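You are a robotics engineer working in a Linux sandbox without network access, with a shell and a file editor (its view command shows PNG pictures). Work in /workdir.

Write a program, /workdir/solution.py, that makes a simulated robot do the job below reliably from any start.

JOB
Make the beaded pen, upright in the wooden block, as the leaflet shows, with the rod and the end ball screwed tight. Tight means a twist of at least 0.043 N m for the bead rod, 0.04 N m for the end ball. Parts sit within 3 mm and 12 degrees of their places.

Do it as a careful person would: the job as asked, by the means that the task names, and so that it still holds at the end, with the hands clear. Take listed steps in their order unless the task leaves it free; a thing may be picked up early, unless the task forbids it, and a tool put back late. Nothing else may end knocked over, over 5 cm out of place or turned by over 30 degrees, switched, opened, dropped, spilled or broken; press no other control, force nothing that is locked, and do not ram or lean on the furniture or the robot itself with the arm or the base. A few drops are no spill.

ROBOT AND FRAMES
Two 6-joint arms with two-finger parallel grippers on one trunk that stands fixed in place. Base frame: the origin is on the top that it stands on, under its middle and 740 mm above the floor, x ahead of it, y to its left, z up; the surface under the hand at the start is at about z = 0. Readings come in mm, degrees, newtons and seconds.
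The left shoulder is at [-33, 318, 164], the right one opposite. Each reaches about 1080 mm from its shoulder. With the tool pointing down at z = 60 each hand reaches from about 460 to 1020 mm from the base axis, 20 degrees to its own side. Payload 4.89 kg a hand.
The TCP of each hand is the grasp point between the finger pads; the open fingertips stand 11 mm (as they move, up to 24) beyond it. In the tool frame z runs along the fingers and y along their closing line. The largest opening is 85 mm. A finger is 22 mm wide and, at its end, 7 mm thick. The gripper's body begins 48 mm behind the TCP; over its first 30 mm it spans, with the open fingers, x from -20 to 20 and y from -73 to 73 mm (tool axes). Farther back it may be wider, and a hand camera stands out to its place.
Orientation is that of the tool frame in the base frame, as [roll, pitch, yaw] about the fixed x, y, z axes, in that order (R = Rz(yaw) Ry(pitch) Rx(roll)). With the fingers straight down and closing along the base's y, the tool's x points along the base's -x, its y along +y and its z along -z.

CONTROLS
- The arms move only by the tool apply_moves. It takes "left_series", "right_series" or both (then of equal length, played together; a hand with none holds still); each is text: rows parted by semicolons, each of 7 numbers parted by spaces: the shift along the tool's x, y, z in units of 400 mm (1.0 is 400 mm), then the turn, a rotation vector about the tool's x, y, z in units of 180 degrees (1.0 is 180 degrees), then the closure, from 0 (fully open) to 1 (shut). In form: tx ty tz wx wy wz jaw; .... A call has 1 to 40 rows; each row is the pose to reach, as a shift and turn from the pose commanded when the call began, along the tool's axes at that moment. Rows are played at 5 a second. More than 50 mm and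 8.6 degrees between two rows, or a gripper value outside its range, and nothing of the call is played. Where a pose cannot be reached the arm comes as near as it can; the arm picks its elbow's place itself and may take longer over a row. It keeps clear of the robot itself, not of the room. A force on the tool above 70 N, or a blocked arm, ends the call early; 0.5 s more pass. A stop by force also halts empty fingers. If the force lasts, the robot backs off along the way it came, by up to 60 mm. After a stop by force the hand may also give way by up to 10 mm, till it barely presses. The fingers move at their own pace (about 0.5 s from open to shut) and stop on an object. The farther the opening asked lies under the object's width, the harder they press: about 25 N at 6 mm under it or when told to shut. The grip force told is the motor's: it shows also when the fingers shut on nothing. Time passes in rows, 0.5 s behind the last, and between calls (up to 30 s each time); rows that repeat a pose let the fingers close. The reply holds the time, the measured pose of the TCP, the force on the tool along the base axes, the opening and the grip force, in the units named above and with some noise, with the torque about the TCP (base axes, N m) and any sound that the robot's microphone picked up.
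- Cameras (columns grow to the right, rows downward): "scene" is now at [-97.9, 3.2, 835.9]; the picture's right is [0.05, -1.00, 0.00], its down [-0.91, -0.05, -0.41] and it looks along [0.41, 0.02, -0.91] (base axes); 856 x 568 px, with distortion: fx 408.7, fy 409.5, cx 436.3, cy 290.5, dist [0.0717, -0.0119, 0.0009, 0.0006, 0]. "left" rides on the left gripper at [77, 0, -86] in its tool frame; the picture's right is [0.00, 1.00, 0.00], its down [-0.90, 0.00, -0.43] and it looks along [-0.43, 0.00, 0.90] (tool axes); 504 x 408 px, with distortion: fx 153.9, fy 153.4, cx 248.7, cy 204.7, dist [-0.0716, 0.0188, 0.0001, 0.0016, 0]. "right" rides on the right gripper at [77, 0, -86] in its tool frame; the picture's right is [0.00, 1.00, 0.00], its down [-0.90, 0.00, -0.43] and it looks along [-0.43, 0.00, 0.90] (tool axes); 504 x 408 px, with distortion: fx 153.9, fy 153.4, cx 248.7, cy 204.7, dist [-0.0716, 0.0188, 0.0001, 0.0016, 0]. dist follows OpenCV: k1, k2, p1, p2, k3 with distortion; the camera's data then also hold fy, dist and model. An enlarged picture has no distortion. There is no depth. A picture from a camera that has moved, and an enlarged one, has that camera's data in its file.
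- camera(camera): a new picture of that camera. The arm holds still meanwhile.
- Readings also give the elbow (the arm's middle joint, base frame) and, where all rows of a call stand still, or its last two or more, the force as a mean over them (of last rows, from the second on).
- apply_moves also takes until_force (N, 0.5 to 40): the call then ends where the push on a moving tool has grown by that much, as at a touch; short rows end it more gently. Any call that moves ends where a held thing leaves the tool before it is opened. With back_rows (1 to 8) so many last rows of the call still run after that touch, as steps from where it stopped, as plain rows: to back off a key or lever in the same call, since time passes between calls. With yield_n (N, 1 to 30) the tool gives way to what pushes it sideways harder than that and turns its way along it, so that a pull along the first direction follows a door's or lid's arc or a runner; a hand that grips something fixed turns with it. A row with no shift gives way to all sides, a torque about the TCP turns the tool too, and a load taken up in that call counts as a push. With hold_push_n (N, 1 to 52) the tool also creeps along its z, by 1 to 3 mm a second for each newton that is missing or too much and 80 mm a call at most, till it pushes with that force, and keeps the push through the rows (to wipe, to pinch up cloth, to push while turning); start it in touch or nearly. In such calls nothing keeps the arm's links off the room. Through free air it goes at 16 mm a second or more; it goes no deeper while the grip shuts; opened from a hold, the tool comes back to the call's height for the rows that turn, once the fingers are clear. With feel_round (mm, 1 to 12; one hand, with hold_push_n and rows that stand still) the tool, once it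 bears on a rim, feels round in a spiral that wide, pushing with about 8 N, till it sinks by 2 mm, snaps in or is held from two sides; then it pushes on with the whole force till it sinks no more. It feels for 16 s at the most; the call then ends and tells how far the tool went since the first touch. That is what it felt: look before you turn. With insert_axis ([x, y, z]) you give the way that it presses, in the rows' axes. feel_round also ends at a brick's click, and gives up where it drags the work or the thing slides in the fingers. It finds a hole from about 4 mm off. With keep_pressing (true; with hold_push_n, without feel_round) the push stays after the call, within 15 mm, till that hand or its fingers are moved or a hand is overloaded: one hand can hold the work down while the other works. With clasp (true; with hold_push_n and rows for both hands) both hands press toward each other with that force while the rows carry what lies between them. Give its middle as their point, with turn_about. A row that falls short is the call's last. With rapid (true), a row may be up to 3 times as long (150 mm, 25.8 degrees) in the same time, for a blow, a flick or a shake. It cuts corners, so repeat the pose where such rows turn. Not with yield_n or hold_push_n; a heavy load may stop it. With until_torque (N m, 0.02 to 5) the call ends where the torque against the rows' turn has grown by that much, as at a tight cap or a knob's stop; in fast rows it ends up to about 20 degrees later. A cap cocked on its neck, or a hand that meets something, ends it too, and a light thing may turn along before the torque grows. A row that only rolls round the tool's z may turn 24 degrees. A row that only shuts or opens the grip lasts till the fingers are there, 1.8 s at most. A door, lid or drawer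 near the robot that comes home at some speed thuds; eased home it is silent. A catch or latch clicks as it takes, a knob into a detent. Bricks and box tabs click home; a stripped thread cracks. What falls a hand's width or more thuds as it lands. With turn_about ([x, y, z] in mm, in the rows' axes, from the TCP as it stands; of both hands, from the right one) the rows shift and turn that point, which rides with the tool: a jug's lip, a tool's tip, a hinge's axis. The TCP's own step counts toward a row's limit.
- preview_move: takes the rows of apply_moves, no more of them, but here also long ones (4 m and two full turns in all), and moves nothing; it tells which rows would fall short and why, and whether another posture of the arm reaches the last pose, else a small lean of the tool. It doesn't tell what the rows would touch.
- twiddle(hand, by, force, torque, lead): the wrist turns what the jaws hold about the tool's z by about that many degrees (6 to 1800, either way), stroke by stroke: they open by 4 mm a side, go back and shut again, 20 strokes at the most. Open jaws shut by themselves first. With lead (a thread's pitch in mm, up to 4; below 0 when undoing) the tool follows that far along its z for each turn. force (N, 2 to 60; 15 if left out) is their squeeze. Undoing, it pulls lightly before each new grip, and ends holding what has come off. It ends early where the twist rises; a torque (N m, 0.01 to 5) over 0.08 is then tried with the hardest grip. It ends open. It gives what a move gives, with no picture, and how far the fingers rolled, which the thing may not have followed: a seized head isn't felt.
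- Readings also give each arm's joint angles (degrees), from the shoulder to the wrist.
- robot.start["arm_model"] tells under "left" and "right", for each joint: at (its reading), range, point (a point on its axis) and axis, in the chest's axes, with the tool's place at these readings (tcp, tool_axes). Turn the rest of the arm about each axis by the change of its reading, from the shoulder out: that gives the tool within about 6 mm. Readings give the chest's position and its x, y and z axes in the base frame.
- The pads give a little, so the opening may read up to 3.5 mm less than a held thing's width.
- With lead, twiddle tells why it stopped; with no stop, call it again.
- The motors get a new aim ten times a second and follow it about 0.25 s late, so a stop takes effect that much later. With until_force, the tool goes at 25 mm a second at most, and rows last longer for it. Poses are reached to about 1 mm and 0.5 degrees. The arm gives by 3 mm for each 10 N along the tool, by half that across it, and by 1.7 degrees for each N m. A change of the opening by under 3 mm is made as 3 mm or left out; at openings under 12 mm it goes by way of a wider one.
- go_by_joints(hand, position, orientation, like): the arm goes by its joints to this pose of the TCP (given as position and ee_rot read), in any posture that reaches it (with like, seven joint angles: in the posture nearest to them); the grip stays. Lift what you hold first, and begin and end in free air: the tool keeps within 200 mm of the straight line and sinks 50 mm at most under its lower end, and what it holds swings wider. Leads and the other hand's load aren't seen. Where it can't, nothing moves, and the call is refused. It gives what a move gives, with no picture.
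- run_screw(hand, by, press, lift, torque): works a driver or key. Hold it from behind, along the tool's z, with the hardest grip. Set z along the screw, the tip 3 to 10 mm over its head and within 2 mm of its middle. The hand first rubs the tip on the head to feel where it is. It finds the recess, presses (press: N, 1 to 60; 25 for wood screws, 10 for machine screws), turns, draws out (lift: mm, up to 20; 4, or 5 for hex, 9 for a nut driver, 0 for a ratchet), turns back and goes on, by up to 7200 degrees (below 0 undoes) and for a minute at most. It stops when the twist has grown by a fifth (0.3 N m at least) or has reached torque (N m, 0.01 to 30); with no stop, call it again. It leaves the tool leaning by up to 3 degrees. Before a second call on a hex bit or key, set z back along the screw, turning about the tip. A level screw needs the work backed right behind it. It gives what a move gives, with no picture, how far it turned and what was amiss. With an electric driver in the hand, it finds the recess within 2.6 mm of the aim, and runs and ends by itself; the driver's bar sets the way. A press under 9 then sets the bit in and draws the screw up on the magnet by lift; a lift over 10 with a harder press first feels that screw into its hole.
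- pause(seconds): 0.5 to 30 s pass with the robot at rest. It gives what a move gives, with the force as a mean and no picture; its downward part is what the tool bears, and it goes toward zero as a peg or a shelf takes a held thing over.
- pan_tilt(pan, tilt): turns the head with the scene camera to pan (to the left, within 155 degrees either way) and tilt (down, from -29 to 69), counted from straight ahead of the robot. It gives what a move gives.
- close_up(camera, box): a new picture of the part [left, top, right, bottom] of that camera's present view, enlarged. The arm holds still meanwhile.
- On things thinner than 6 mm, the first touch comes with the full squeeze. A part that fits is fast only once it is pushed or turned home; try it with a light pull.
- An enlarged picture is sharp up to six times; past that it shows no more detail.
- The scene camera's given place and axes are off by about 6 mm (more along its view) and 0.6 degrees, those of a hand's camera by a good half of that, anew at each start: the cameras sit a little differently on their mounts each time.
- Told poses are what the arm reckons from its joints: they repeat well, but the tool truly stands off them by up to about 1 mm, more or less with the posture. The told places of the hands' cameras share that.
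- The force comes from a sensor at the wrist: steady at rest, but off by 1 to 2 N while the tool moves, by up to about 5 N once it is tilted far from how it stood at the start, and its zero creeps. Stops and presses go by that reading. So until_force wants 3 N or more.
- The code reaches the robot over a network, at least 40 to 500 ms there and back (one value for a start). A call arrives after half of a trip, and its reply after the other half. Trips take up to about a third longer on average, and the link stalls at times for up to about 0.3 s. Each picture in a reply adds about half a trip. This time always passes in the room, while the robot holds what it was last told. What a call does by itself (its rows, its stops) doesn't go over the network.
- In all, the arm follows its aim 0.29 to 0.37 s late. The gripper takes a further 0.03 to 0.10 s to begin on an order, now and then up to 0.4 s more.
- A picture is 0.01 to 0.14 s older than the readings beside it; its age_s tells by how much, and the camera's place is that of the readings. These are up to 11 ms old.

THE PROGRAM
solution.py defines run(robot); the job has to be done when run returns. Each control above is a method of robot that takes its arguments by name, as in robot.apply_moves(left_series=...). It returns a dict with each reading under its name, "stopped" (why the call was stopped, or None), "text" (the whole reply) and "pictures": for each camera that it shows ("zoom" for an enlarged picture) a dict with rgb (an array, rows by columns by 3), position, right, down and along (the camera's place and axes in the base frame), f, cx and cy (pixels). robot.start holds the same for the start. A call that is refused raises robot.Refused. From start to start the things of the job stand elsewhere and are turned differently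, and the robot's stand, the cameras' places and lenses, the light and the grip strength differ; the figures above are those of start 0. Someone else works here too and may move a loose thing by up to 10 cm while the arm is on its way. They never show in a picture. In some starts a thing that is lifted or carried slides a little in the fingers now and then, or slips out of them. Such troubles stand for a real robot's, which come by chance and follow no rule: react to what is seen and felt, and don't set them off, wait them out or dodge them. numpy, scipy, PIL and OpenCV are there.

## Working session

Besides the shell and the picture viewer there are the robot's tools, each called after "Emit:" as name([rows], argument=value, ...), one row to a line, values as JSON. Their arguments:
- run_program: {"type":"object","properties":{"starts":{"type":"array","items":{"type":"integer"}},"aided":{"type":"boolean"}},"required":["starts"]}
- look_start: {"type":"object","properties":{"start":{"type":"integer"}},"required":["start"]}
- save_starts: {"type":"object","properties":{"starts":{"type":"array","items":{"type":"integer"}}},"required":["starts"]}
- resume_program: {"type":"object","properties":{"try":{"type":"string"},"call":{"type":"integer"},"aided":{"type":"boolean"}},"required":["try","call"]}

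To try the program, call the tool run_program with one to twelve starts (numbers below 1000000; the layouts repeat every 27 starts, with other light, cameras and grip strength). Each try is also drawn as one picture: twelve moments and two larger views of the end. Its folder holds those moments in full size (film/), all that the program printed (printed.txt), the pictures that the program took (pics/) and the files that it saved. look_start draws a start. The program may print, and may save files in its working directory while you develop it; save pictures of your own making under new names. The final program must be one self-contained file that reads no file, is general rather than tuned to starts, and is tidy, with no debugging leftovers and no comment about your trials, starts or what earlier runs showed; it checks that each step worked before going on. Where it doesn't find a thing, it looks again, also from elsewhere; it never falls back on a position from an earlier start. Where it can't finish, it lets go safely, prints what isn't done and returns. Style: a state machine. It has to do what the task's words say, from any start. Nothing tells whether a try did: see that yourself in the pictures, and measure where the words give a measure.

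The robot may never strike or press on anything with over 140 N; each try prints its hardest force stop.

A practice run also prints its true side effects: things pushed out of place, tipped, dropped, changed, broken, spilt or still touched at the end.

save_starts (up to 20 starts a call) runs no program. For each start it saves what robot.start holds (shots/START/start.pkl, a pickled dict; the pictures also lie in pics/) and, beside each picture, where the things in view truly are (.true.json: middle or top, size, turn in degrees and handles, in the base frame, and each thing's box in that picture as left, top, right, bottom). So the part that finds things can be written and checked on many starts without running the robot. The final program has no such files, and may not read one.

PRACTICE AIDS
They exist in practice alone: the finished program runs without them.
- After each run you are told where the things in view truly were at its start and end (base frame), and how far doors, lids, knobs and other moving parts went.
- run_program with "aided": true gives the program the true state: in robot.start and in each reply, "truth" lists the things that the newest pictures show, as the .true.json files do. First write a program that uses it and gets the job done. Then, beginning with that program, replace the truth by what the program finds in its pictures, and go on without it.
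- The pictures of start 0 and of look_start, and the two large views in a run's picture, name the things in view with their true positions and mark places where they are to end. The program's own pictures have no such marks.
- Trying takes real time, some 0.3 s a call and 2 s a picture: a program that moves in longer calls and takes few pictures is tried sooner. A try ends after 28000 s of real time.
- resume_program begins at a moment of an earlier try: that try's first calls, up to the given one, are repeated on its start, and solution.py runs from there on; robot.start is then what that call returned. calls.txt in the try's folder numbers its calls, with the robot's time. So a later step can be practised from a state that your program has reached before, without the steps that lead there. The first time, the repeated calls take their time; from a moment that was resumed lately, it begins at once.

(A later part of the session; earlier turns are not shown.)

```bash
cd /workdir && sed -n 400,760p src/e_job.py; cat dev/build.py dev/rec.py dev/ev.sh dev/lg.sh dev/ed.py
```

```text
                hand.go(yaw=yaw, about=axis, turn_step=4)
                felt.append(hand.twist(axis))
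        hand.set_fingers(part.width + 11)
        free = hand.twist(axis) if felt else 0.0
        log('wrench', hand.yaw, np.array(felt) - free, hand.reading('contact_force'), truth(self, 'ball', 'rod', 'barrel'))
        return max(felt, default=0.0) - free

    def next_part(self):
        print(f"{self.part.name}: in place")
        self.step, self.set_downs = self.step + 1, 0
        return self.locate if self.step < len(LEAFLET) else self.inspect

    # ---- the states

    def start(self):
        for hand in (self.left, self.right):
            hand.go(at_height(hand.aim, max(hand.aim[2], 400)), opening=30)
        self.follow(self.right, [(330, 330, 620, 170), *PARKING[2:]])
        self.right.parked = True
        return self.calibrate

    def calibrate(self):
        self.again = self.calibrate
        for hand in (self.left, self.right):
            if not hand.calibrated:
                self.calibrate_camera(hand)
        return self.locate

    def locate(self):
        """Find where the next part stands."""
        part, self.again = self.part, self.locate
        if self.stray is not None:
            return self.search
        self.carrier = self.use(self.left if part in BEADS else self.right)
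        if part in BEADS:
            for turn in (60, -30):
                if not any(bead is part for _, bead, _ in self.stock):
                    self.take_stock(turn)
            choices = [entry for entry in self.stock if entry[1] is part]
            if not choices:
                self.stray = self.layout["beads"][0]
                return self.search
            best = max(choices, key=lambda entry: entry[0])
            self.stock = [entry for entry in self.stock if entry is not best]
            self.source = best[2]
        else:
            self.look_round("parts")
            self.source = on_board(self.layout["parts"], part.seat, part.mark)
        return self.pick

    def pick(self):
        part, hand, point = self.part, self.hand, self.source
        yaw, lean = self.choose_grip(point, part.reach, (0, -10, -20) if part in BEADS else (0,))
        along = attitude(yaw, lean)[:, 2]
        hand.jaw = 1 - 30 / FULL_OPENING
        self.travel(point - 42 * along, yaw, lean)
        for radius, reach in ((10, 42), (3, part.reach + abs(lean) / 10)):
            view = hand.zoom(point)
            found, match = recognise(view, hand.white, part, point, radius)
            log('pick', part.name, found, found - point, match, view)
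            if match < 0.38:
                self.stray = point if part is BALL else None
                raise Trouble("it is not where it should be")
            point = self.source = found
            self.lower(point - reach * along)
        return self.lift(UP)

    def search(self):
        """Look for a part that has come loose, over one patch of the table after another."""
        part, self.again = self.part, self.locate
        last, self.stray = at_height(self.stray, BOARD_TOP), None
        known = [point for _, _, point in self.stock]
        self.rise(self.hand)
        self.hand.set_fingers(30)
        for patch in sorted(last + box_points(220, 220, 0, 110), key=lambda patch: (
                apart(patch, last) > 200, self.handiest(patch) is not self.handiest(last), apart(patch, last))):
            for guesses in self.scan(patch, known):
                self.carrier = self.use(self.handiest(guesses[0]))
                point, views = self.examine(at_height(np.mean(guesses, axis=0), 80), guesses)
                if point is not None:
                    self.source, self.hole_line = point, UP if part in (GOLD, BALL) else hole_axis(views, part, point)
                    log('hole', np.degrees(np.arccos(self.hole_line[2])), azimuth(self.hole_line))
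                    return self.pick_loose
        raise Trouble("it has come loose and cannot be found")

    def pick_loose(self):
        """Take a part off a flat surface. One that lies on its side is taken along its hole, to be rolled upright."""
        part, hand, point = self.part, self.hand, self.source
        self.stray, floor = point, BOARD_TOP * (point[2] > BOARD_TOP)
        others, tilt = clutter(self.layout, floor), np.degrees(np.arccos(self.hole_line[2]))

        def clearance(yaw, ahead):
            offsets = np.abs((others[:, :2] - (point + ahead * heading(yaw))[:2]) @ attitude(yaw)[:2, :2])
            return ((offsets - [HALF_FINGER, part.width / 2 + 11]).max(axis=1) - others[:, 2]).min()

        toward = azimuth(self.hole_line)
        ways = [(tilt, 5.5, [toward]), (180 - tilt, 5.5, [toward + 180])] if tilt > 18 else []
        ways += [(0, ahead, range(0, 360, 10)) for ahead in (0, 6, -6)]
        for least, (self.roll, ahead, yaws) in product((0, -4), ways):
            if grip := self.find_grip(point, 19, yaws=[yaw for yaw in yaws if clearance(yaw, ahead) > least]):
                break
        else:
            raise Trouble("the fingers find no room round it")
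        place = at_height(point + ahead * heading(grip.yaw), floor + FINGERTIP)
        hand.go(at_height(hand.aim, 100), opening=part.width + 7)
        hand.go(at_height(place, 100), grip.yaw)
        self.lower(place + 4 * UP)
        hand.feel(place - 2 * UP, 3, 0.5)
        log('floor', hand.place - place, self.roll, ahead)
        hand.go(hand.aim + (hand.place[2] - hand.aim[2] + 0.9) * UP)
        self.stray = None
        return self.lift(self.hole_line if tilt > 18 else UP)

    def set_down(self):
        """Put the load on a flat place of its board, rolled over if need be, to be taken afresh."""
        hand, self.again = self.use(self.carrier), self.set_down
        roll = min(self.roll, 45)
        spots = [on_board(self.layout[self.board], place, BOARD_TOP) for place in FREE_PLACES[self.board]]
        options = [(grip, spot) for spot in spots if (grip := self.find_grip(spot, 27, sorted({roll, 0.6 * roll})[::-1]))]
        if not options:
            raise Trouble("there is no room to set it down")
        (yaw, lean, _), spot = max(options, key=lambda option: option[0].merit)
        axes = attitude(yaw, lean)
        place = at_height(spot - axes @ self.load.point, BOARD_TOP + axes[2] @ [HALF_FINGER, 0, -FINGERTIP])
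        self.travel(place, yaw, lean)
        self.lower(place + 6 * UP)
        hand.feel(place - 2 * UP, 3, 0.7)
        log('set down', hand.place - place, lean, truth(self, self.part.name))
        self.let_go()
        self.stray, self.roll, self.again = spot, 0.0, self.locate
        self.set_downs += 1
        if self.set_downs > MOST_SET_DOWNS:
            raise Trouble("it does not come upright")
        return self.locate

    def put_back(self):
        """Return the load to where it came from, to be taken afresh."""
        hand = self.use(self.carrier)
        place, yaw, lean = self.load.origin
        self.travel(place, yaw, lean)
        if hand.feel(place, 5, 4):
            hand.feel(place, 5, 2)
        log('put back', hand.place - place, truth(self, self.part.name))
        self.let_go()
        self.again = self.locate
        return self.locate

    def seat_barrel(self):
        self.pen = self.aim_at(hole, BLOCK_TOP, "block's hole", 77)
        if not self.enters(51, 42):
            self.hand.press(6, 2)
        if self.lead_height() > 43:
            return self.retry
        self.sink(BARREL_TOP - BARREL.drop + 1, 6, 3)
        return self.leave

    def seat_cartridge(self):
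        self.aim_at(barrel_top, BARREL_TOP, "barrel", 101)
        if not self.enters(92, 77):
            return self.retry
        self.sink(self.clear_of(BARREL_TOP), 6, 3)
        return self.leave

    def set_rod(self):
        self.aim_at(barrel_top, BARREL_TOP, "barrel", 124)
        if not self.enters(105, 100.3):
            return self.retry
        self.sink(CAP_TOP - 1, 3, 0.5)
        return self.leave

    def thread_bead(self):
        on_tip = ROD_TOP + self.part.height / 2
        self.aim_at(rod_tip(ROD_TOP - self.stack), ROD_TOP, "rod's tip", on_tip + 17)
        if not self.enters(on_tip + 3, on_tip - 4.5):
            return self.retry
        self.sink(max(self.clear_of(self.stack), self.clear_of(ROD_TOP - 69)), 6, 3)
        return self.leave

    def set_ball(self):
        """Push the ball on lightly, start its thread, and try it with a light pull."""
        self.hold_barrel()
        hand = self.use(self.right)
        self.aim_at(rod_tip(7), ROD_TOP, "rod's tip", 196, turn=160)
        self.sink(181, 5, 5)
        hanging = hand.push()
        self.sink(BALL_CENTRE - 2, 3, 0.7)
        hand.slide(yaw=hand.yaw - 158, about=hand.aim + hand.aim_axes @ self.load.point, hold_push_n=4)
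        log('turned', hand.yaw, self.lead_height(), hand.reading('contact_force'), truth(self, 'ball', 'rod'))
        home = hand.aim
        for lift in (1.5, 3, 4.5, 6):
            hand.go(home + lift * UP, step=1)
            pull = hanging - hand.push()
            log('pull', lift, pull)
            if pull > 2.5:
                hand.go(home + UP, step=1)
                return self.leave
        return self.retry

    def retry(self):
        """The part did not go on: draw it back and aim again."""
        self.hand.go(self.hand.aim + 20 * UP, step=8)
        self.misses = (self.misses + 1) % (2 if self.part is BALL else len(NUDGES))
        log('NOTE miss', self.misses, truth(self, self.part.name))
        if self.misses:
            return self.again
        if not self.part.drop:
            # A round part may have rolled in the fingers; set down on its flat end, it rights itself.
            self.again = self.set_down
        raise Trouble("it does not go on")

    def leave(self):
        """Let go of the part and draw back, to look at it."""
        self.let_go()
        self.again = self.check
        return self.check

    def check(self):
        """See that the part is on the pen, from one side after another."""
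        part, hand = self.part, self.use(self.carrier)
        shape, z = {BARREL: (barrel_top, BARREL_TOP), CARTRIDGE: (cartridge_top(9), CARTRIDGE_TOP),
                    ROD: (ROD.shape, ROD_TOP + THREAD_LENGTH), BALL: (ball, BALL_CENTRE + 1.5)
                    }.get(part, (part.shape, self.stack + part.height / 2))
        spot, above = at_height(self.pen, z), at_height(self.pen, 42 + (ROD_TOP if part in BEADS else z))
        if apart(hand.aim, above) > 25:
            self.travel(above, self.choose_grip(above, 0, pen=False)[0])
        hand.go(at_height(hand.aim, above[2]), step=20)
        neutral = hand.posture().neutral_yaw
        for yaw in (hand.yaw, neutral, neutral + 60, neutral - 60):
            hand.go(above, yaw, 0, opening=30, rest=2)
            view = hand.zoom(spot)
            point, match = recognise(view, hand.white, part._replace(shape=shape), spot, 6)
            log('check', part.name, point, point - spot, match, view, truth(self, part.name, 'block'))
            if match > 0.42:
                if part is BARREL:
                    self.pen = point
                return self.screw_rod if part is ROD else self.screw_ball if part is BALL else self.next_part()
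        self.again = self.locate
        raise Trouble("it is not on the pen")

    def screw_rod(self):
        """Spin the rod down by its tip."""
        self.again = self.screw_rod
        self.hold_barrel()
        hand = self.use(self.right)
        tip = self.look_down(ROD.shape, ROD_TOP + 1, "rod's tip", rise=2)
        first = hand.posture(tip).neutral_yaw + 120
        place = at_height(tip, ROD_TOP - 6)
        self.lower(place, first)
        for stroke in range(5):
            hand.go(place - 0.5 * stroke * UP, first)
            self.grip(ROD)
            hand.go(hand.aim - 0.6 * UP, first - 240)
            hand.set_fingers(16)
        log(truth(self, 'rod', 'barrel'))
        return self.tighten_rod

    def tighten_rod(self):
        """The thin rod slips in the fingers, so its cap takes the last of the turn, from a slant."""
        hand = self.hand
        axis = at_height(self.look_down(rod_cap, CAP_TOP, "rod's cap", rise=1), CAP_TOP - 4)
        first, lean = self.choose_grip(axis, 18, (-25, 25), swing=40, pen=False)
        place = axis - 18 * attitude(first, lean)[:, 2]
        hand.jaw = 1 - 24 / FULL_OPENING
        self.travel(place, first, lean)
        self.lower(place)
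        for stroke in range(6):
            tight = self.wrench(BARREL, axis, 0, 40 - 4 * (stroke % 2)) > TIGHT
            if tight:
                break
            hand.go(yaw=first - 4 * (1 - stroke % 2), about=axis)
        hand.go(at_height(hand.aim, TRAVEL), step=15)
        if not tight:
            raise Trouble("it does not come tight")
        self.release_barrel()
        return self.next_part()

    def screw_ball(self):
        self.again = self.screw_ball
        self.hold_barrel()
        hand = self.use(self.right)
        centre = self.look_down(ball, BALL_CENTRE + 1, "ball", rise=2)
        first = hand.posture(centre).neutral_yaw + 130
        self.lower(at_height(centre, BALL_CENTRE + 1.5 + BALL.reach), first)
        for _ in range(8):
            if self.wrench(BALL, centre, 236, 24) > TIGHT:
                break
            hand.go(hand.aim - 0.4 * UP, first)
        else:
            raise Trouble("it does not come tight")
        self.rise(hand)
        self.release_barrel()
        return self.next_part()

    def inspect(self):
        """See that the finished pen stands upright; it can lean a little in its hole."""
        self.again = self.inspect
        hand = self.use(self.right)
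        hand.set_fingers(30)
        centre = self.look_down(ball, BALL_CENTRE, "ball", rise=2)
        foot = self.pinpoint(barrel_foot, BLOCK_TOP, "barrel", 90)
        log('inspect', centre, foot, apart(centre, foot), truth(self, 'ball', 'block'))
        if apart(centre, foot) > 2:
            self.lower(at_height(centre, BALL_CENTRE + BALL.reach))
            self.grip(BALL)
            hand.go(at_height(foot, hand.aim[2]), step=1, rest=2)
            hand.set_fingers(30)
            raise Trouble("the pen leaned, and has been set straight")
        print("The pen is finished.")
        return None

    def recover(self):
        """After a trouble: take stock of the hands, look round afresh, and go back to the step."""
        part, hand = self.part, self.carrier
        if self.load and abs(hand.set_fingers(0) - part.width) > 2 - (part is ROD):
            log('LOST', part.name, hand.opening, truth(self, part.name))
            if hand.opening > 1:
                # It is caught somewhere else between the fingers, and would fall if they opened here.
                self.roll, self.again = 0.0, self.put_back if part.drop else self.set_down
            else:
                self.load, self.misses, self.again = None, 0, self.locate
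        if not self.load:
            hand.set_fingers(max(30, hand.opening))
        self.release_barrel()
        self.use(hand)
        self.stock = []
        self.look_round("block")
        log(truth(self, part.name))
        return self.again

    def give_up(self):
        """Put back what is held, and clear the hands."""
        self.release_barrel()
        if self.load:
            self.put_back()
        self.rise(self.hand)
        return None


def run(robot):
    job = Job(robot)
    state, troubles = job.start, Counter()
    while state:
        log('==', state.__name__, job.readings["time"])
        try:
            state = state()
        except (Trouble, robot.Refused) as trouble:
            print(f"{job.part.name}: {trouble}")
            log('TROUBLE', trouble)
            troubles[job.step] += 1
            state = (job.recover if troubles[job.step] < MOST_TROUBLES
                     else job.give_up if troubles[job.step] < MOST_TROUBLES + 2 else None)
    if job.step < len(LEAFLET):
        print("Not done:", ", ".join(part.name for part in LEAFLET[job.step:]))
# build.py [extra.py ...] -> dev solution.py
import sys,glob
src=''.join(open(f).read() for f in sorted(glob.glob('/workdir/src/*.py')))
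open('/workdir/solution.py','w').write(src+''.join('\n'+open(f).read() for f in sys.argv[1:])+'\n'+open('/workdir/dev/rec.py').read())
# ---- dev recorder
import pickle, sys as _sys
np.set_printoptions(precision=2,suppress=True,linewidth=200)
_INHAND=[]; _SEEN={}; _REC=[]; _TAG=['']; _LOG=open('log.txt','w'); _JOB=[]; _CALLS=[0]
_V0=View.__init__
def _vinit(self,picture,hand):
    _V0(self,picture,hand)
    names=[]; f=_sys._getframe(2)
    while f and len(names)<4: names.append(f.f_code.co_name); f=f.f_back
    pic=dict(picture); pic['rgb']=cv2.imencode('.png',picture['rgb'])[1]
    self.idx=len(_REC); j=_JOB[0] if _JOB else None
    _REC.append(dict(pic=pic,hand=hand.name,place=hand.place,axes=hand.axes,shift=hand.camera_shift,turn=hand.camera_turn,white=hand.white,w=hand.opening,tag=_TAG[0],who=names,step=j and j.step,held=j and j.load and j.load.point,axis=j and j.load and j.load.axis,pen=j and j.pen,time=hand.readings.get('time'),finds=[]))
View.__init__=_vinit
View.__repr__=lambda s:'#%d'%s.idx
_F0=View.find
def _find(self,shape,guess,radius,sideways=None):
    r=_F0(self,shape,guess,radius,sideways); _REC[self.idx]['finds'].append((np.array(guess),radius,r[0],r[1],shape(r[0],self.eye))); return r
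View.find=_find
def _fmt(a):
    if isinstance(a,(float,np.floating)): return '%.3g'%a if abs(a)<1 else '%.1f'%a
    return str(a)
def log(*a): _LOG.write('[%d] '%_CALLS[0]+' '.join(_fmt(x) for x in a)+'\n'); _LOG.flush()
def truth(job,*keys):
    job=_JOB[0]
    return [(t['name'][:8],t['centre'],t['yaw'],t['tilt']) for t in job.readings.get('truth') or [] if any(k in t['name'] for k in keys)]
_J0=Job.__init__
def _jinit(self,robot): _JOB.append(self); _J0(self,robot)
Job.__init__=_jinit
class _Spy:
    def __init__(s,r):
        for t in r.start.get('truth') or []: _SEEN.setdefault(t['name'],[]).append(np.array(t['centre']))
        s._r=r; s.start=dict(r.start); s.Refused=r.Refused
        if 'RESUME' in globals(): s.start['pictures']={h:dict(l,rgb=np.zeros((408,504,3))) for h,l in LENS.items()}
    def __getattr__(s,n):
        f=getattr(s._r,n)
        def g(**k):
            _CALLS[0]+=1; r=f(**k)
            for t in r.get('truth') or []:
                key=t['name']; c=np.array(t['centre']); L=_SEEN.setdefault(key,[])
                if key!='mica tub' and len(L) and min(np.linalg.norm(c[:2]-o[:2]) for o in L)>8 and c[2]<60 and not(_JOB[0].step and np.linalg.norm(c[:2]-_JOB[0].pen[:2])<8 and 'block' not in key) and min(np.linalg.norm(c[:2]-np.array(r.get(h+'_position',[9e3]*3))[:2]) for h in('left','right'))>25: log('  MOVED',key,L[-1],c,t['yaw'],t['tilt']); L.append(c)
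                elif not len(L): L.append(c)
            j=_JOB[0]
            if j.load is None: _INHAND.clear()
            elif r.get('truth') and j.carrier.name+'_position' in r:
                c=[t for t in r['truth'] if j.part.name in t['name']]; P=np.array(r[j.carrier.name+'_position'])
                if c:
                    t=min(c,key=lambda t:np.linalg.norm(t['centre']-P)); A=Rotation.from_euler('xyz',r[j.carrier.name+'_ee_rot'],degrees=True).as_matrix()
                    q=np.array([*(A.T@(t['centre']-P)),t['tilt']])
                    if np.linalg.norm(q[:3])<80:
                        if not _INHAND: _INHAND.append(q)
                        elif (np.abs(q-_INHAND[-1])/[1,1,1,1.6]).max()>1.9 and r[j.carrier.name+'_opening']<j.part.width+3: log('  SLID',j.part.name,_INHAND[-1],q,'at',P); _INHAND.append(q)
            if r.get('stopped'): log('  STOP',n,r['stopped'][:90],r[_JOB[0].hand.name+'_position'],r[_JOB[0].hand.name+'_contact_force'])
            if n=='apply_moves':
                if 'as far as' in r['text']: log('  SHORT',r['text'][r['text'].index('as far as'):][:160].split('\n')[0])
                for l in r['text'].split('\n'):
                    if 'sound' in l or 'heard' in l or 'microphone' in l: log('  SOUND',l[:160])
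            return r
        return g
_run=run
def run(robot):
    try: _run(_Spy(robot))
    finally: pickle.dump(_REC,open('views.pkl','wb'))
# ev.sh N [tail]: events of the runs numbered N
for d in /workdir/runs/$1_*; do echo "## $(basename $d) $(tail -1 $d/calls.txt)"; grep 'STOP\|MOVED\|SHORT\|SOUND\|SLID\|LOST\|TROUBLE\|NOTE' $d/log.txt | sed 's/apply_moves stopped in//;s/the force on the tool changed by as much as was asked; the/touch/' | grep -v "touch\|it sank\|torque grew" | cut -c1-200; [ -n "$2" ] && tail -$2 $d/log.txt | cut -c1-230; done; true
# lg.sh RUN FROM TO [extra grep -v pattern]: compact log between call numbers
awk -v a=$2 -v b=$3 '{n=substr($1,2)+0} n>=a&&n<=b' /workdir/runs/$1/log.txt | grep -v "tint\|board \|layout\|   felt\|\] grip \|\] sight\|stock\|search .* \[\]\$${4:+\|$4}" | sed "s/np.float64//g;s/array//g;s/apply_moves stopped in//;s/the force on the tool changed by as much as was asked; the/touch/;s/\.0\([],]\)/\1/g;s/  */ /g" | cut -c1-200
def sub(f,a,b):
    s=open(f).read(); assert s.count(a)==1,(f,a,s.count(a))
    open(f,'w').write(s.replace(a,b))
def between(f,a,b,new):
    s=open(f).read(); i=s.index(a); j=s.index(b,i); open(f,'w').write(s[:i]+new+s[j:])
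A='/workdir/src/a_head.py';J='/workdir/src/e_job.py'; D='/workdir/src/d_things.py'; B='/workdir/src/b_arm.py'; C='/workdir/src/c_view.py'
```

Emit:
run_program(starts=[27,28,29,30,31,32,33,34,35,36], aided=true)

```text
start 27: the program ran to its end; ended at 991 s after 555 calls; force stops 0; side effects: none; picture: runs/043_start27/film.png
truly, at the start (base frame, mm): wooden pen block middle [232.0, -26.0, 23.0], turned -94.0 degrees; short pen barrel middle [322.0, 233.0, 54.0], turned -91.0 degrees; brass ink cartridge middle [322.0, 163.0, 57.0], turned -91.0 degrees; pink bead middle [244.0, -161.0, 31.0], turned -72.0 degrees; gold spacer middle [328.0, -244.0, 28.0], turned -72.0 degrees; white bead middle [208.0, -228.0, 32.0], turned -72.0 degrees; big teal bead middle [260.0, -211.0, 34.0], turned -72.0 degrees; yellow bead middle [297.0, -145.0, 32.0], turned -72.0 degrees; gold spacer middle [192.0, -178.0, 28.0], turned -72.0 degrees; pink bead middle [276.0, -260.0, 31.0], turned -72.0 degrees; bead rod middle [237.0, 234.0, 66.0], turned -91.0 degrees; end ball middle [237.0, 164.0, 32.0], turned -91.0 degrees; beaded pen leaflet middle [557.0, -8.0, 133.0], turned -92.0 degrees; black bead middle [313.0, -194.0, 31.0], turned -72.0 degrees; mica tub middle [615.0, -620.0, 35.0], turned -74.0 degrees; red bead middle [224.0, -277.0, 32.0], turned -72.0 degrees
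truly, at the end (base frame, mm): wooden pen block middle [232.0, -26.0, 23.0], turned -94.0 degrees; short pen barrel middle [232.0, -26.0, 46.0], turned -141.0 degrees; pink bead middle [232.0, -26.0, 100.0], turned -94.0 degrees; gold spacer middle [232.0, -25.0, 153.0], turned -107.0 degrees; white bead middle [232.0, -25.0, 116.0], turned -96.0 degrees; big teal bead middle [232.0, -25.0, 130.0], turned -105.0 degrees; yellow bead middle [232.0, -25.0, 144.0], turned -138.0 degrees; gold spacer middle [232.0, -25.0, 108.0], turned -101.0 degrees; pink bead middle [232.0, -25.0, 160.0], turned -98.0 degrees; bead rod middle [232.0, -26.0, 124.0], turned -147.0 degrees; end ball middle [232.0, -26.0, 173.0], turned -64.0 degrees; black bead middle [313.0, -194.0, 31.0], turned -72.0 degrees; bead board middle [261.0, -210.0, 16.0], turned -72.0 degrees; pen parts board middle [283.0, 198.0, 24.0], turned -91.0 degrees; red bead middle [224.0, -277.0, 32.0], turned -72.0 degrees; beaded pen leaflet middle [557.0, -8.0, 133.0], turned -92.0 degrees
barrel: in place
cartridge: in place
bead rod: in place
pink bead: in place
gold spacer: in place
white bead: in place
teal bead: in place
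yellow bead: in place
gold spacer: in place
pink bead: in place
end ball: in place
The pen is finished.

start 28: the program ran to its end; ended at 1147 s after 567 calls; force stops 0; side effects: none; picture: runs/043_start28/film.png
truly, at the start (base frame, mm): wooden pen block middle [194.0, 31.0, 23.0], turned -80.0 degrees; short pen barrel middle [266.0, 239.0, 54.0], turned -100.0 degrees; brass ink cartridge middle [254.0, 170.0, 57.0], turned -100.0 degrees; pink bead middle [269.0, -123.0, 31.0], turned -69.0 degrees; gold spacer middle [357.0, -201.0, 28.0], turned -69.0 degrees; white bead middle [236.0, -191.0, 32.0], turned -69.0 degrees; big teal bead middle [287.0, -172.0, 34.0], turned -69.0 degrees; yellow bead middle [320.0, -104.0, 32.0], turned -69.0 degrees; gold spacer middle [217.0, -143.0, 28.0], turned -69.0 degrees; pink bead middle [305.0, -221.0, 31.0], turned -69.0 degrees; bead rod middle [183.0, 254.0, 66.0], turned -100.0 degrees; end ball middle [170.0, 185.0, 32.0], turned -100.0 degrees; beaded pen leaflet middle [518.0, -33.0, 133.0], turned -89.0 degrees; mica tub middle [565.0, -620.0, 35.0], turned -74.0 degrees; red bead middle [254.0, -240.0, 32.0], turned -69.0 degrees; black bead middle [338.0, -152.0, 31.0], turned -69.0 degrees
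truly, at the end (base frame, mm): wooden pen block middle [192.0, 27.0, 23.0], turned -80.0 degrees; short pen barrel middle [192.0, 27.0, 46.0], turned -145.0 degrees; pink bead middle [192.0, 27.0, 100.0], turned -96.0 degrees; gold spacer middle [191.0, 27.0, 153.0], turned -162.0 degrees; white bead middle [192.0, 27.0, 116.0], turned -96.0 degrees; big teal bead middle [191.0, 27.0, 130.0], turned -106.0 degrees; yellow bead middle [191.0, 27.0, 144.0], turned -126.0 degrees; gold spacer middle [192.0, 27.0, 108.0], turned -96.0 degrees; pink bead middle [191.0, 27.0, 160.0], turned -102.0 degrees; bead rod middle [192.0, 27.0, 124.0], turned -163.0 degrees; end ball middle [192.0, 27.0, 173.0], turned -62.0 degrees; pen parts board middle [222.0, 211.0, 24.0], turned -100.0 degrees; black bead middle [339.0, -152.0, 31.0], turned -69.0 degrees; bead board middle [287.0, -172.0, 16.0], turned -69.0 degrees; red bead middle [254.0, -240.0, 32.0], turned -69.0 degrees; beaded pen leaflet middle [518.0, -33.0, 133.0], turned -89.0 degrees
barrel: in place
cartridge: it is not where it should be
cartridge: in place
bead rod: in place
pink bead: in place
gold spacer: in place
white bead: in place
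teal bead: in place
yellow bead: in place
gold spacer: in place
pink bead: in place
end ball: in place
The pen is finished.

start 29: the program ran to its end; ended at 969 s after 554 calls; force stops 0; side effects: none; picture: runs/043_start29/film.png
truly, at the start (base frame, mm): wooden pen block middle [171.0, -177.0, 23.0], turned -95.0 degrees; short pen barrel middle [284.0, 81.0, 54.0], turned -65.0 degrees; brass ink cartridge middle [314.0, 18.0, 57.0], turned -65.0 degrees; pink bead middle [229.0, -292.0, 31.0], turned -85.0 degrees; gold spacer middle [294.0, -390.0, 28.0], turned -85.0 degrees; white bead middle [179.0, -349.0, 32.0], turned -85.0 degrees; big teal bead middle [234.0, -344.0, 34.0], turned -85.0 degrees; yellow bead middle [284.0, -287.0, 32.0], turned -85.0 degrees; gold spacer middle [175.0, -297.0, 28.0], turned -85.0 degrees; pink bead middle [239.0, -395.0, 31.0], turned -85.0 degrees; bead rod middle [207.0, 45.0, 66.0], turned -65.0 degrees; end ball middle [236.0, -19.0, 32.0], turned -65.0 degrees; beaded pen leaflet middle [510.0, -111.0, 133.0], turned -87.0 degrees; pen parts board middle [262.0, 32.0, 24.0], turned -65.0 degrees; purple t-shirt middle [51.0, -840.0, 28.0], its own corners (two of the hem, then the upper outer ends) [[33.0, -903.0, 2.0], [120.0, -874.0, 2.0], [147.0, -844.0, 1.0], [-31.0, -884.0, 1.0]], the middle of its top edge [72.0, -740.0, 2.0], 20% lying open; mica tub middle [565.0, -770.0, 35.0], turned -74.0 degrees
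truly, at the end (base frame, mm): wooden pen block middle [171.0, -177.0, 23.0], turned -95.0 degrees; short pen barrel middle [172.0, -177.0, 46.0], turned -124.0 degrees; pink bead middle [172.0, -178.0, 100.0], turned -102.0 degrees; gold spacer middle [172.0, -177.0, 153.0], turned -106.0 degrees; white bead middle [172.0, -177.0, 116.0], turned -87.0 degrees; big teal bead middle [172.0, -177.0, 130.0], turned -85.0 degrees; yellow bead middle [172.0, -177.0, 144.0], turned -130.0 degrees; gold spacer middle [171.0, -177.0, 108.0], turned -150.0 degrees; pink bead middle [172.0, -177.0, 160.0], turned -98.0 degrees; bead rod middle [172.0, -177.0, 124.0], turned -143.0 degrees; end ball middle [172.0, -177.0, 173.0], turned -41.0 degrees; black bead middle [289.0, -339.0, 31.0], turned -84.0 degrees; bead board middle [234.0, -344.0, 16.0], turned -84.0 degrees; red bead middle [184.0, -401.0, 32.0], turned -84.0 degrees; pen parts board middle [262.0, 33.0, 24.0], turned -65.0 degrees; beaded pen leaflet middle [510.0, -111.0, 133.0], turned -87.0 degrees
barrel: in place
cartridge: in place
bead rod: in place
pink bead: in place
gold spacer: in place
white bead: in place
teal bead: in place
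yellow bead: in place
gold spacer: in place
pink bead: in place
end ball: in place
The pen is finished.

start 30: the program ran to its end; ended at 972 s after 556 calls; force stops 0; side effects: none; picture: runs/043_start30/film.png
truly, at the start (base frame, mm): wooden pen block middle [282.0, 22.0, 23.0], turned -90.0 degrees; short pen barrel middle [388.0, 286.0, 54.0], turned -104.0 degrees; brass ink cartridge middle [372.0, 218.0, 57.0], turned -104.0 degrees; pink bead middle [314.0, -93.0, 31.0], turned -94.0 degrees; gold spacer middle [362.0, -201.0, 28.0], turned -94.0 degrees; white bead middle [256.0, -141.0, 32.0], turned -94.0 degrees; big teal bead middle [310.0, -145.0, 34.0], turned -94.0 degrees; yellow bead middle [369.0, -97.0, 32.0], turned -94.0 degrees; gold spacer middle [259.0, -89.0, 28.0], turned -94.0 degrees; pink bead middle [307.0, -197.0, 31.0], turned -94.0 degrees; bead rod middle [306.0, 306.0, 66.0], turned -104.0 degrees; end ball middle [289.0, 238.0, 32.0], turned -104.0 degrees; beaded pen leaflet middle [590.0, 67.0, 133.0], turned -82.0 degrees; mica tub middle [665.0, -570.0, 35.0], turned -75.0 degrees; black bead middle [365.0, -149.0, 31.0], turned -94.0 degrees; bead board middle [310.0, -145.0, 16.0], turned -94.0 degrees
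truly, at the end (base frame, mm): wooden pen block middle [281.0, 22.0, 23.0], turned -90.0 degrees; short pen barrel middle [281.0, 22.0, 46.0], turned -152.0 degrees; pink bead middle [281.0, 22.0, 100.0], turned -129.0 degrees; gold spacer middle [281.0, 22.0, 153.0], turned -127.0 degrees; white bead middle [281.0, 22.0, 116.0], turned -124.0 degrees; big teal bead middle [280.0, 22.0, 130.0], turned -124.0 degrees; yellow bead middle [280.0, 22.0, 144.0], turned -124.0 degrees; gold spacer middle [281.0, 22.0, 108.0], turned -128.0 degrees; pink bead middle [281.0, 22.0, 160.0], turned -125.0 degrees; bead rod middle [281.0, 22.0, 124.0], turned -164.0 degrees; end ball middle [281.0, 22.0, 173.0], turned -77.0 degrees; black bead middle [365.0, -149.0, 31.0], turned -94.0 degrees; bead board middle [310.0, -145.0, 16.0], turned -94.0 degrees; red bead middle [252.0, -193.0, 32.0], turned -94.0 degrees; pen parts board middle [342.0, 261.0, 24.0], turned -104.0 degrees; beaded pen leaflet middle [590.0, 67.0, 133.0], turned -82.0 degrees
barrel: in place
cartridge: in place
bead rod: in place
pink bead: in place
gold spacer: in place
white bead: in place
teal bead: in place
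yellow bead: in place
gold spacer: in place
pink bead: in place
end ball: in place
The pen is finished.

start 31: the program ran to its end; ended at 1115 s after 557 calls; force stops 0; side effects: none; picture: runs/043_start31/film.png
truly, at the start (base frame, mm): wooden pen block middle [281.0, 18.0, 23.0], turned -97.0 degrees; short pen barrel middle [399.0, 283.0, 54.0], turned -97.0 degrees; brass ink cartridge middle [391.0, 214.0, 57.0], turned -97.0 degrees; pink bead middle [380.0, -88.0, 31.0], turned -90.0 degrees; gold spacer middle [436.0, -192.0, 28.0], turned -90.0 degrees; white bead middle [325.0, -140.0, 32.0], turned -90.0 degrees; big teal bead middle [380.0, -140.0, 34.0], turned -90.0 degrees; yellow bead middle [435.0, -88.0, 32.0], turned -90.0 degrees; gold spacer middle [325.0, -88.0, 28.0], turned -90.0 degrees; pink bead middle [381.0, -192.0, 31.0], turned -90.0 degrees; bead rod middle [314.0, 294.0, 66.0], turned -97.0 degrees; end ball middle [306.0, 224.0, 32.0], turned -97.0 degrees; beaded pen leaflet middle [617.0, 88.0, 133.0], turned -91.0 degrees; mica tub middle [665.0, -570.0, 35.0], turned -75.0 degrees; black bead middle [435.0, -140.0, 31.0], turned -90.0 degrees; pen parts board middle [355.0, 253.0, 24.0], turned -97.0 degrees
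truly, at the end (base frame, mm): wooden pen block middle [280.0, 19.0, 23.0], turned -97.0 degrees; short pen barrel middle [279.0, 19.0, 46.0], turned -160.0 degrees; pink bead middle [279.0, 19.0, 100.0], turned -140.0 degrees; gold spacer middle [279.0, 20.0, 153.0], turned 151.0 degrees; white bead middle [279.0, 20.0, 116.0], turned -134.0 degrees; big teal bead middle [279.0, 20.0, 130.0], turned -143.0 degrees; yellow bead middle [279.0, 20.0, 144.0], turned 178.0 degrees; gold spacer middle [279.0, 20.0, 108.0], turned -151.0 degrees; pink bead middle [279.0, 20.0, 160.0], turned -123.0 degrees; bead rod middle [279.0, 19.0, 124.0], turned -165.0 degrees; end ball middle [279.0, 19.0, 173.0], turned -66.0 degrees; bead board middle [380.0, -140.0, 16.0], turned -90.0 degrees; red bead middle [325.0, -192.0, 32.0], turned -90.0 degrees; black bead middle [435.0, -139.0, 31.0], turned -90.0 degrees; pen parts board middle [356.0, 253.0, 24.0], turned -97.0 degrees; beaded pen leaflet middle [617.0, 88.0, 133.0], turned -91.0 degrees
barrel: in place
cartridge: in place
bead rod: in place
pink bead: in place
gold spacer: in place
white bead: in place
teal bead: in place
yellow bead: in place
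gold spacer: in place
pink bead: in place
end ball: in place
The pen is finished.

start 32: the program ran to its end; ended at 1029 s after 557 calls; force stops 0; side effects: none; picture: runs/043_start32/film.png
truly, at the start (base frame, mm): wooden pen block middle [252.0, -99.0, 23.0], turned -115.0 degrees; short pen barrel middle [314.0, 132.0, 54.0], turned -103.0 degrees; brass ink cartridge middle [300.0, 64.0, 57.0], turned -103.0 degrees; pink bead middle [334.0, -220.0, 31.0], turned -97.0 degrees; gold spacer middle [376.0, -329.0, 28.0], turned -97.0 degrees; white bead middle [273.0, -265.0, 32.0], turned -97.0 degrees; big teal bead middle [328.0, -271.0, 34.0], turned -97.0 degrees; yellow bead middle [389.0, -226.0, 32.0], turned -97.0 degrees; gold spacer middle [279.0, -213.0, 28.0], turned -97.0 degrees; pink bead middle [322.0, -323.0, 31.0], turned -97.0 degrees; bead rod middle [231.0, 151.0, 66.0], turned -103.0 degrees; end ball middle [216.0, 82.0, 32.0], turned -103.0 degrees; beaded pen leaflet middle [552.0, -93.0, 133.0], turned -91.0 degrees; mica tub middle [615.0, -720.0, 35.0], turned -74.0 degrees; black bead middle [383.0, -278.0, 31.0], turned -97.0 degrees; red bead middle [267.0, -316.0, 32.0], turned -97.0 degrees
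truly, at the end (base frame, mm): wooden pen block middle [252.0, -99.0, 23.0], turned -115.0 degrees; short pen barrel middle [252.0, -100.0, 46.0], turned -171.0 degrees; pink bead middle [252.0, -99.0, 100.0], turned -93.0 degrees; gold spacer middle [252.0, -100.0, 153.0], turned -144.0 degrees; white bead middle [252.0, -99.0, 116.0], turned -138.0 degrees; big teal bead middle [252.0, -99.0, 130.0], turned -138.0 degrees; yellow bead middle [252.0, -99.0, 144.0], turned 176.0 degrees; gold spacer middle [252.0, -99.0, 108.0], turned -149.0 degrees; pink bead middle [252.0, -100.0, 160.0], turned -140.0 degrees; bead rod middle [252.0, -100.0, 124.0], turned 174.0 degrees; end ball middle [252.0, -100.0, 173.0], turned -84.0 degrees; bead board middle [328.0, -271.0, 16.0], turned -97.0 degrees; red bead middle [267.0, -316.0, 32.0], turned -97.0 degrees; black bead middle [383.0, -278.0, 31.0], turned -97.0 degrees; pen parts board middle [268.0, 106.0, 24.0], turned -103.0 degrees; beaded pen leaflet middle [552.0, -93.0, 133.0], turned -91.0 degrees
barrel: in place
cartridge: in place
bead rod: in place
pink bead: in place
gold spacer: in place
white bead: in place
teal bead: in place
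yellow bead: in place
gold spacer: in place
pink bead: in place
end ball: in place
The pen is finished.

start 33: the program ran to its end; ended at 985 s after 555 calls; force stops 0; side effects: none; picture: runs/043_start33/film.png
truly, at the start (base frame, mm): wooden pen block middle [227.0, -49.0, 23.0], turned -68.0 degrees; short pen barrel middle [311.0, 177.0, 54.0], turned -91.0 degrees; brass ink cartridge middle [310.0, 108.0, 57.0], turned -91.0 degrees; pink bead middle [298.0, -193.0, 31.0], turned -86.0 degrees; gold spacer middle [360.0, -292.0, 28.0], turned -86.0 degrees; white bead middle [247.0, -249.0, 32.0], turned -86.0 degrees; big teal bead middle [302.0, -244.0, 34.0], turned -86.0 degrees; yellow bead middle [352.0, -188.0, 32.0], turned -86.0 degrees; gold spacer middle [243.0, -197.0, 28.0], turned -86.0 degrees; pink bead middle [306.0, -296.0, 31.0], turned -86.0 degrees; bead rod middle [226.0, 179.0, 66.0], turned -91.0 degrees; end ball middle [224.0, 109.0, 32.0], turned -91.0 degrees; beaded pen leaflet middle [542.0, -53.0, 133.0], turned -84.0 degrees; red bead middle [251.0, -300.0, 32.0], turned -86.0 degrees; black bead middle [356.0, -240.0, 31.0], turned -86.0 degrees; bead board middle [302.0, -244.0, 16.0], turned -86.0 degrees
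truly, at the end (base frame, mm): wooden pen block middle [226.0, -48.0, 23.0], turned -68.0 degrees; short pen barrel middle [226.0, -49.0, 46.0], turned -144.0 degrees; pink bead middle [226.0, -49.0, 100.0], turned -134.0 degrees; gold spacer middle [226.0, -48.0, 153.0], turned -152.0 degrees; white bead middle [226.0, -48.0, 116.0], turned -119.0 degrees; big teal bead middle [226.0, -48.0, 130.0], turned -123.0 degrees; yellow bead middle [226.0, -48.0, 144.0], turned -116.0 degrees; gold spacer middle [226.0, -49.0, 108.0], turned -121.0 degrees; pink bead middle [226.0, -48.0, 160.0], turned -122.0 degrees; bead rod middle [226.0, -49.0, 124.0], turned -148.0 degrees; end ball middle [226.0, -49.0, 173.0], turned -64.0 degrees; pen parts board middle [269.0, 143.0, 24.0], turned -91.0 degrees; bead board middle [302.0, -244.0, 16.0], turned -86.0 degrees; black bead middle [357.0, -240.0, 31.0], turned -86.0 degrees; red bead middle [251.0, -300.0, 32.0], turned -86.0 degrees; beaded pen leaflet middle [542.0, -53.0, 133.0], turned -84.0 degrees
barrel: in place
cartridge: in place
bead rod: in place
pink bead: in place
gold spacer: in place
white bead: in place
teal bead: in place
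yellow bead: in place
gold spacer: in place
pink bead: in place
end ball: in place
The pen is finished.

start 34: the program ran to its end; ended at 1174 s after 556 calls; force stops 0; side effects: none; picture: runs/043_start34/film.png
truly, at the start (base frame, mm): wooden pen block middle [265.0, 52.0, 23.0], turned -112.0 degrees; short pen barrel middle [346.0, 290.0, 54.0], turned -68.0 degrees; brass ink cartridge middle [373.0, 227.0, 57.0], turned -68.0 degrees; pink bead middle [315.0, -91.0, 31.0], turned -82.0 degrees; gold spacer middle [384.0, -186.0, 28.0], turned -82.0 degrees; white bead middle [268.0, -150.0, 32.0], turned -82.0 degrees; big teal bead middle [322.0, -142.0, 34.0], turned -82.0 degrees; yellow bead middle [370.0, -83.0, 32.0], turned -82.0 degrees; gold spacer middle [261.0, -98.0, 28.0], turned -82.0 degrees; pink bead middle [330.0, -194.0, 31.0], turned -82.0 degrees; bead rod middle [267.0, 258.0, 66.0], turned -68.0 degrees; end ball middle [294.0, 194.0, 32.0], turned -68.0 degrees; beaded pen leaflet middle [578.0, -28.0, 133.0], turned -86.0 degrees; pen parts board middle [322.0, 243.0, 24.0], turned -68.0 degrees; mica tub middle [665.0, -570.0, 35.0], turned -74.0 degrees; black bead middle [377.0, -134.0, 31.0], turned -82.0 degrees
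truly, at the end (base frame, mm): wooden pen block middle [265.0, 52.0, 23.0], turned -112.0 degrees; short pen barrel middle [265.0, 52.0, 46.0], turned -119.0 degrees; pink bead middle [266.0, 52.0, 100.0], turned -129.0 degrees; gold spacer middle [265.0, 52.0, 153.0], turned -128.0 degrees; white bead middle [265.0, 52.0, 116.0], turned -125.0 degrees; big teal bead middle [265.0, 52.0, 130.0], turned -113.0 degrees; yellow bead middle [265.0, 52.0, 144.0], turned -124.0 degrees; gold spacer middle [265.0, 52.0, 108.0], turned -117.0 degrees; pink bead middle [265.0, 52.0, 160.0], turned -113.0 degrees; bead rod middle [265.0, 52.0, 124.0], turned -129.0 degrees; end ball middle [265.0, 52.0, 173.0], turned -46.0 degrees; black bead middle [377.0, -134.0, 31.0], turned -82.0 degrees; pen parts board middle [322.0, 243.0, 24.0], turned -68.0 degrees; bead board middle [323.0, -142.0, 16.0], turned -82.0 degrees; red bead middle [275.0, -201.0, 32.0], turned -82.0 degrees; beaded pen leaflet middle [578.0, -28.0, 133.0], turned -86.0 degrees
barrel: in place
cartridge: in place
bead rod: in place
pink bead: in place
gold spacer: in place
white bead: in place
teal bead: in place
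yellow bead: in place
gold spacer: in place
pink bead: in place
end ball: in place
The pen is finished.

start 35: the program ran to its end; ended at 998 s after 554 calls; force stops 0; side effects: none; picture: runs/043_start35/film.png
truly, at the start (base frame, mm): wooden pen block middle [233.0, -80.0, 23.0], turned -92.0 degrees; short pen barrel middle [328.0, 122.0, 54.0], turned -91.0 degrees; brass ink cartridge middle [328.0, 53.0, 57.0], turned -91.0 degrees; pink bead middle [303.0, -207.0, 31.0], turned -109.0 degrees; gold spacer middle [322.0, -323.0, 28.0], turned -109.0 degrees; white bead middle [234.0, -239.0, 32.0], turned -109.0 degrees; big teal bead middle [286.0, -256.0, 34.0], turned -109.0 degrees; yellow bead middle [355.0, -225.0, 32.0], turned -109.0 degrees; gold spacer middle [251.0, -189.0, 28.0], turned -109.0 degrees; pink bead middle [270.0, -306.0, 31.0], turned -109.0 degrees; bead rod middle [243.0, 123.0, 66.0], turned -91.0 degrees; end ball middle [242.0, 53.0, 32.0], turned -91.0 degrees; beaded pen leaflet middle [544.0, -144.0, 133.0], turned -93.0 degrees; pen parts board middle [287.0, 88.0, 24.0], turned -91.0 degrees; black bead middle [339.0, -274.0, 31.0], turned -109.0 degrees; bead board middle [286.0, -256.0, 16.0], turned -109.0 degrees
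truly, at the end (base frame, mm): wooden pen block middle [233.0, -82.0, 23.0], turned -92.0 degrees; short pen barrel middle [233.0, -82.0, 46.0], turned -143.0 degrees; pink bead middle [233.0, -82.0, 100.0], turned -153.0 degrees; gold spacer middle [233.0, -81.0, 153.0], turned -143.0 degrees; white bead middle [233.0, -82.0, 116.0], turned -142.0 degrees; big teal bead middle [233.0, -81.0, 130.0], turned -143.0 degrees; yellow bead middle [233.0, -81.0, 144.0], turned -143.0 degrees; gold spacer middle [233.0, -82.0, 108.0], turned -165.0 degrees; pink bead middle [233.0, -81.0, 160.0], turned -141.0 degrees; bead rod middle [233.0, -82.0, 124.0], turned -135.0 degrees; end ball middle [233.0, -82.0, 173.0], turned -60.0 degrees; pen parts board middle [288.0, 88.0, 24.0], turned -91.0 degrees; red bead middle [218.0, -288.0, 32.0], turned -109.0 degrees; bead board middle [286.0, -256.0, 16.0], turned -109.0 degrees; black bead middle [339.0, -274.0, 31.0], turned -109.0 degrees; beaded pen leaflet middle [544.0, -144.0, 133.0], turned -93.0 degrees
barrel: in place
cartridge: in place
bead rod: in place
pink bead: in place
gold spacer: in place
white bead: in place
teal bead: in place
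yellow bead: in place
gold spacer: in place
pink bead: in place
end ball: in place
The pen is finished.

start 36: the program ran to its end; ended at 1027 s after 554 calls; force stops 0; side effects: none; picture: runs/043_start36/film.png
truly, at the start (base frame, mm): wooden pen block middle [166.0, -103.0, 23.0], turned -75.0 degrees; short pen barrel middle [267.0, 143.0, 54.0], turned -94.0 degrees; brass ink cartridge middle [263.0, 74.0, 57.0], turned -94.0 degrees; pink bead middle [238.0, -233.0, 31.0], turned -79.0 degrees; gold spacer middle [311.0, -325.0, 28.0], turned -79.0 degrees; white bead middle [193.0, -294.0, 32.0], turned -79.0 degrees; big teal bead middle [247.0, -284.0, 34.0], turned -79.0 degrees; yellow bead middle [292.0, -223.0, 32.0], turned -79.0 degrees; gold spacer middle [184.0, -243.0, 28.0], turned -79.0 degrees; pink bead middle [257.0, -335.0, 31.0], turned -79.0 degrees; bead rod middle [182.0, 149.0, 66.0], turned -94.0 degrees; end ball middle [177.0, 80.0, 32.0], turned -94.0 degrees; beaded pen leaflet middle [475.0, -111.0, 133.0], turned -92.0 degrees; black bead middle [301.0, -274.0, 31.0], turned -79.0 degrees; bead board middle [247.0, -284.0, 16.0], turned -79.0 degrees; purple t-shirt middle [51.0, -790.0, 28.0], its own corners (two of the hem, then the upper outer ends) [[33.0, -853.0, 2.0], [120.0, -824.0, 2.0], [147.0, -794.0, 1.0], [-31.0, -834.0, 1.0]], the middle of its top edge [72.0, -690.0, 2.0], 20% lying open
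truly, at the end (base frame, mm): wooden pen block middle [166.0, -103.0, 23.0], turned -75.0 degrees; short pen barrel middle [166.0, -103.0, 46.0], turned -139.0 degrees; pink bead middle [165.0, -103.0, 100.0], turned -106.0 degrees; gold spacer middle [165.0, -103.0, 153.0], turned 176.0 degrees; white bead middle [165.0, -103.0, 116.0], turned -110.0 degrees; big teal bead middle [166.0, -103.0, 130.0], turned -120.0 degrees; yellow bead middle [165.0, -103.0, 144.0], turned -139.0 degrees; gold spacer middle [165.0, -103.0, 108.0], turned -127.0 degrees; pink bead middle [165.0, -103.0, 160.0], turned -105.0 degrees; bead rod middle [166.0, -103.0, 124.0], turned -152.0 degrees; end ball middle [165.0, -103.0, 173.0], turned -68.0 degrees; black bead middle [302.0, -274.0, 31.0], turned -79.0 degrees; bead board middle [247.0, -284.0, 16.0], turned -79.0 degrees; pen parts board middle [226.0, 110.0, 24.0], turned -94.0 degrees; red bead middle [203.0, -345.0, 32.0], turned -79.0 degrees; beaded pen leaflet middle [475.0, -111.0, 133.0], turned -92.0 degrees
barrel: in place
cartridge: in place
bead rod: in place
pink bead: in place
gold spacer: in place
white bead: in place
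teal bead: in place
yellow bead: in place
gold spacer: in place
pink bead: in place
end ball: in place
The pen is finished.
```

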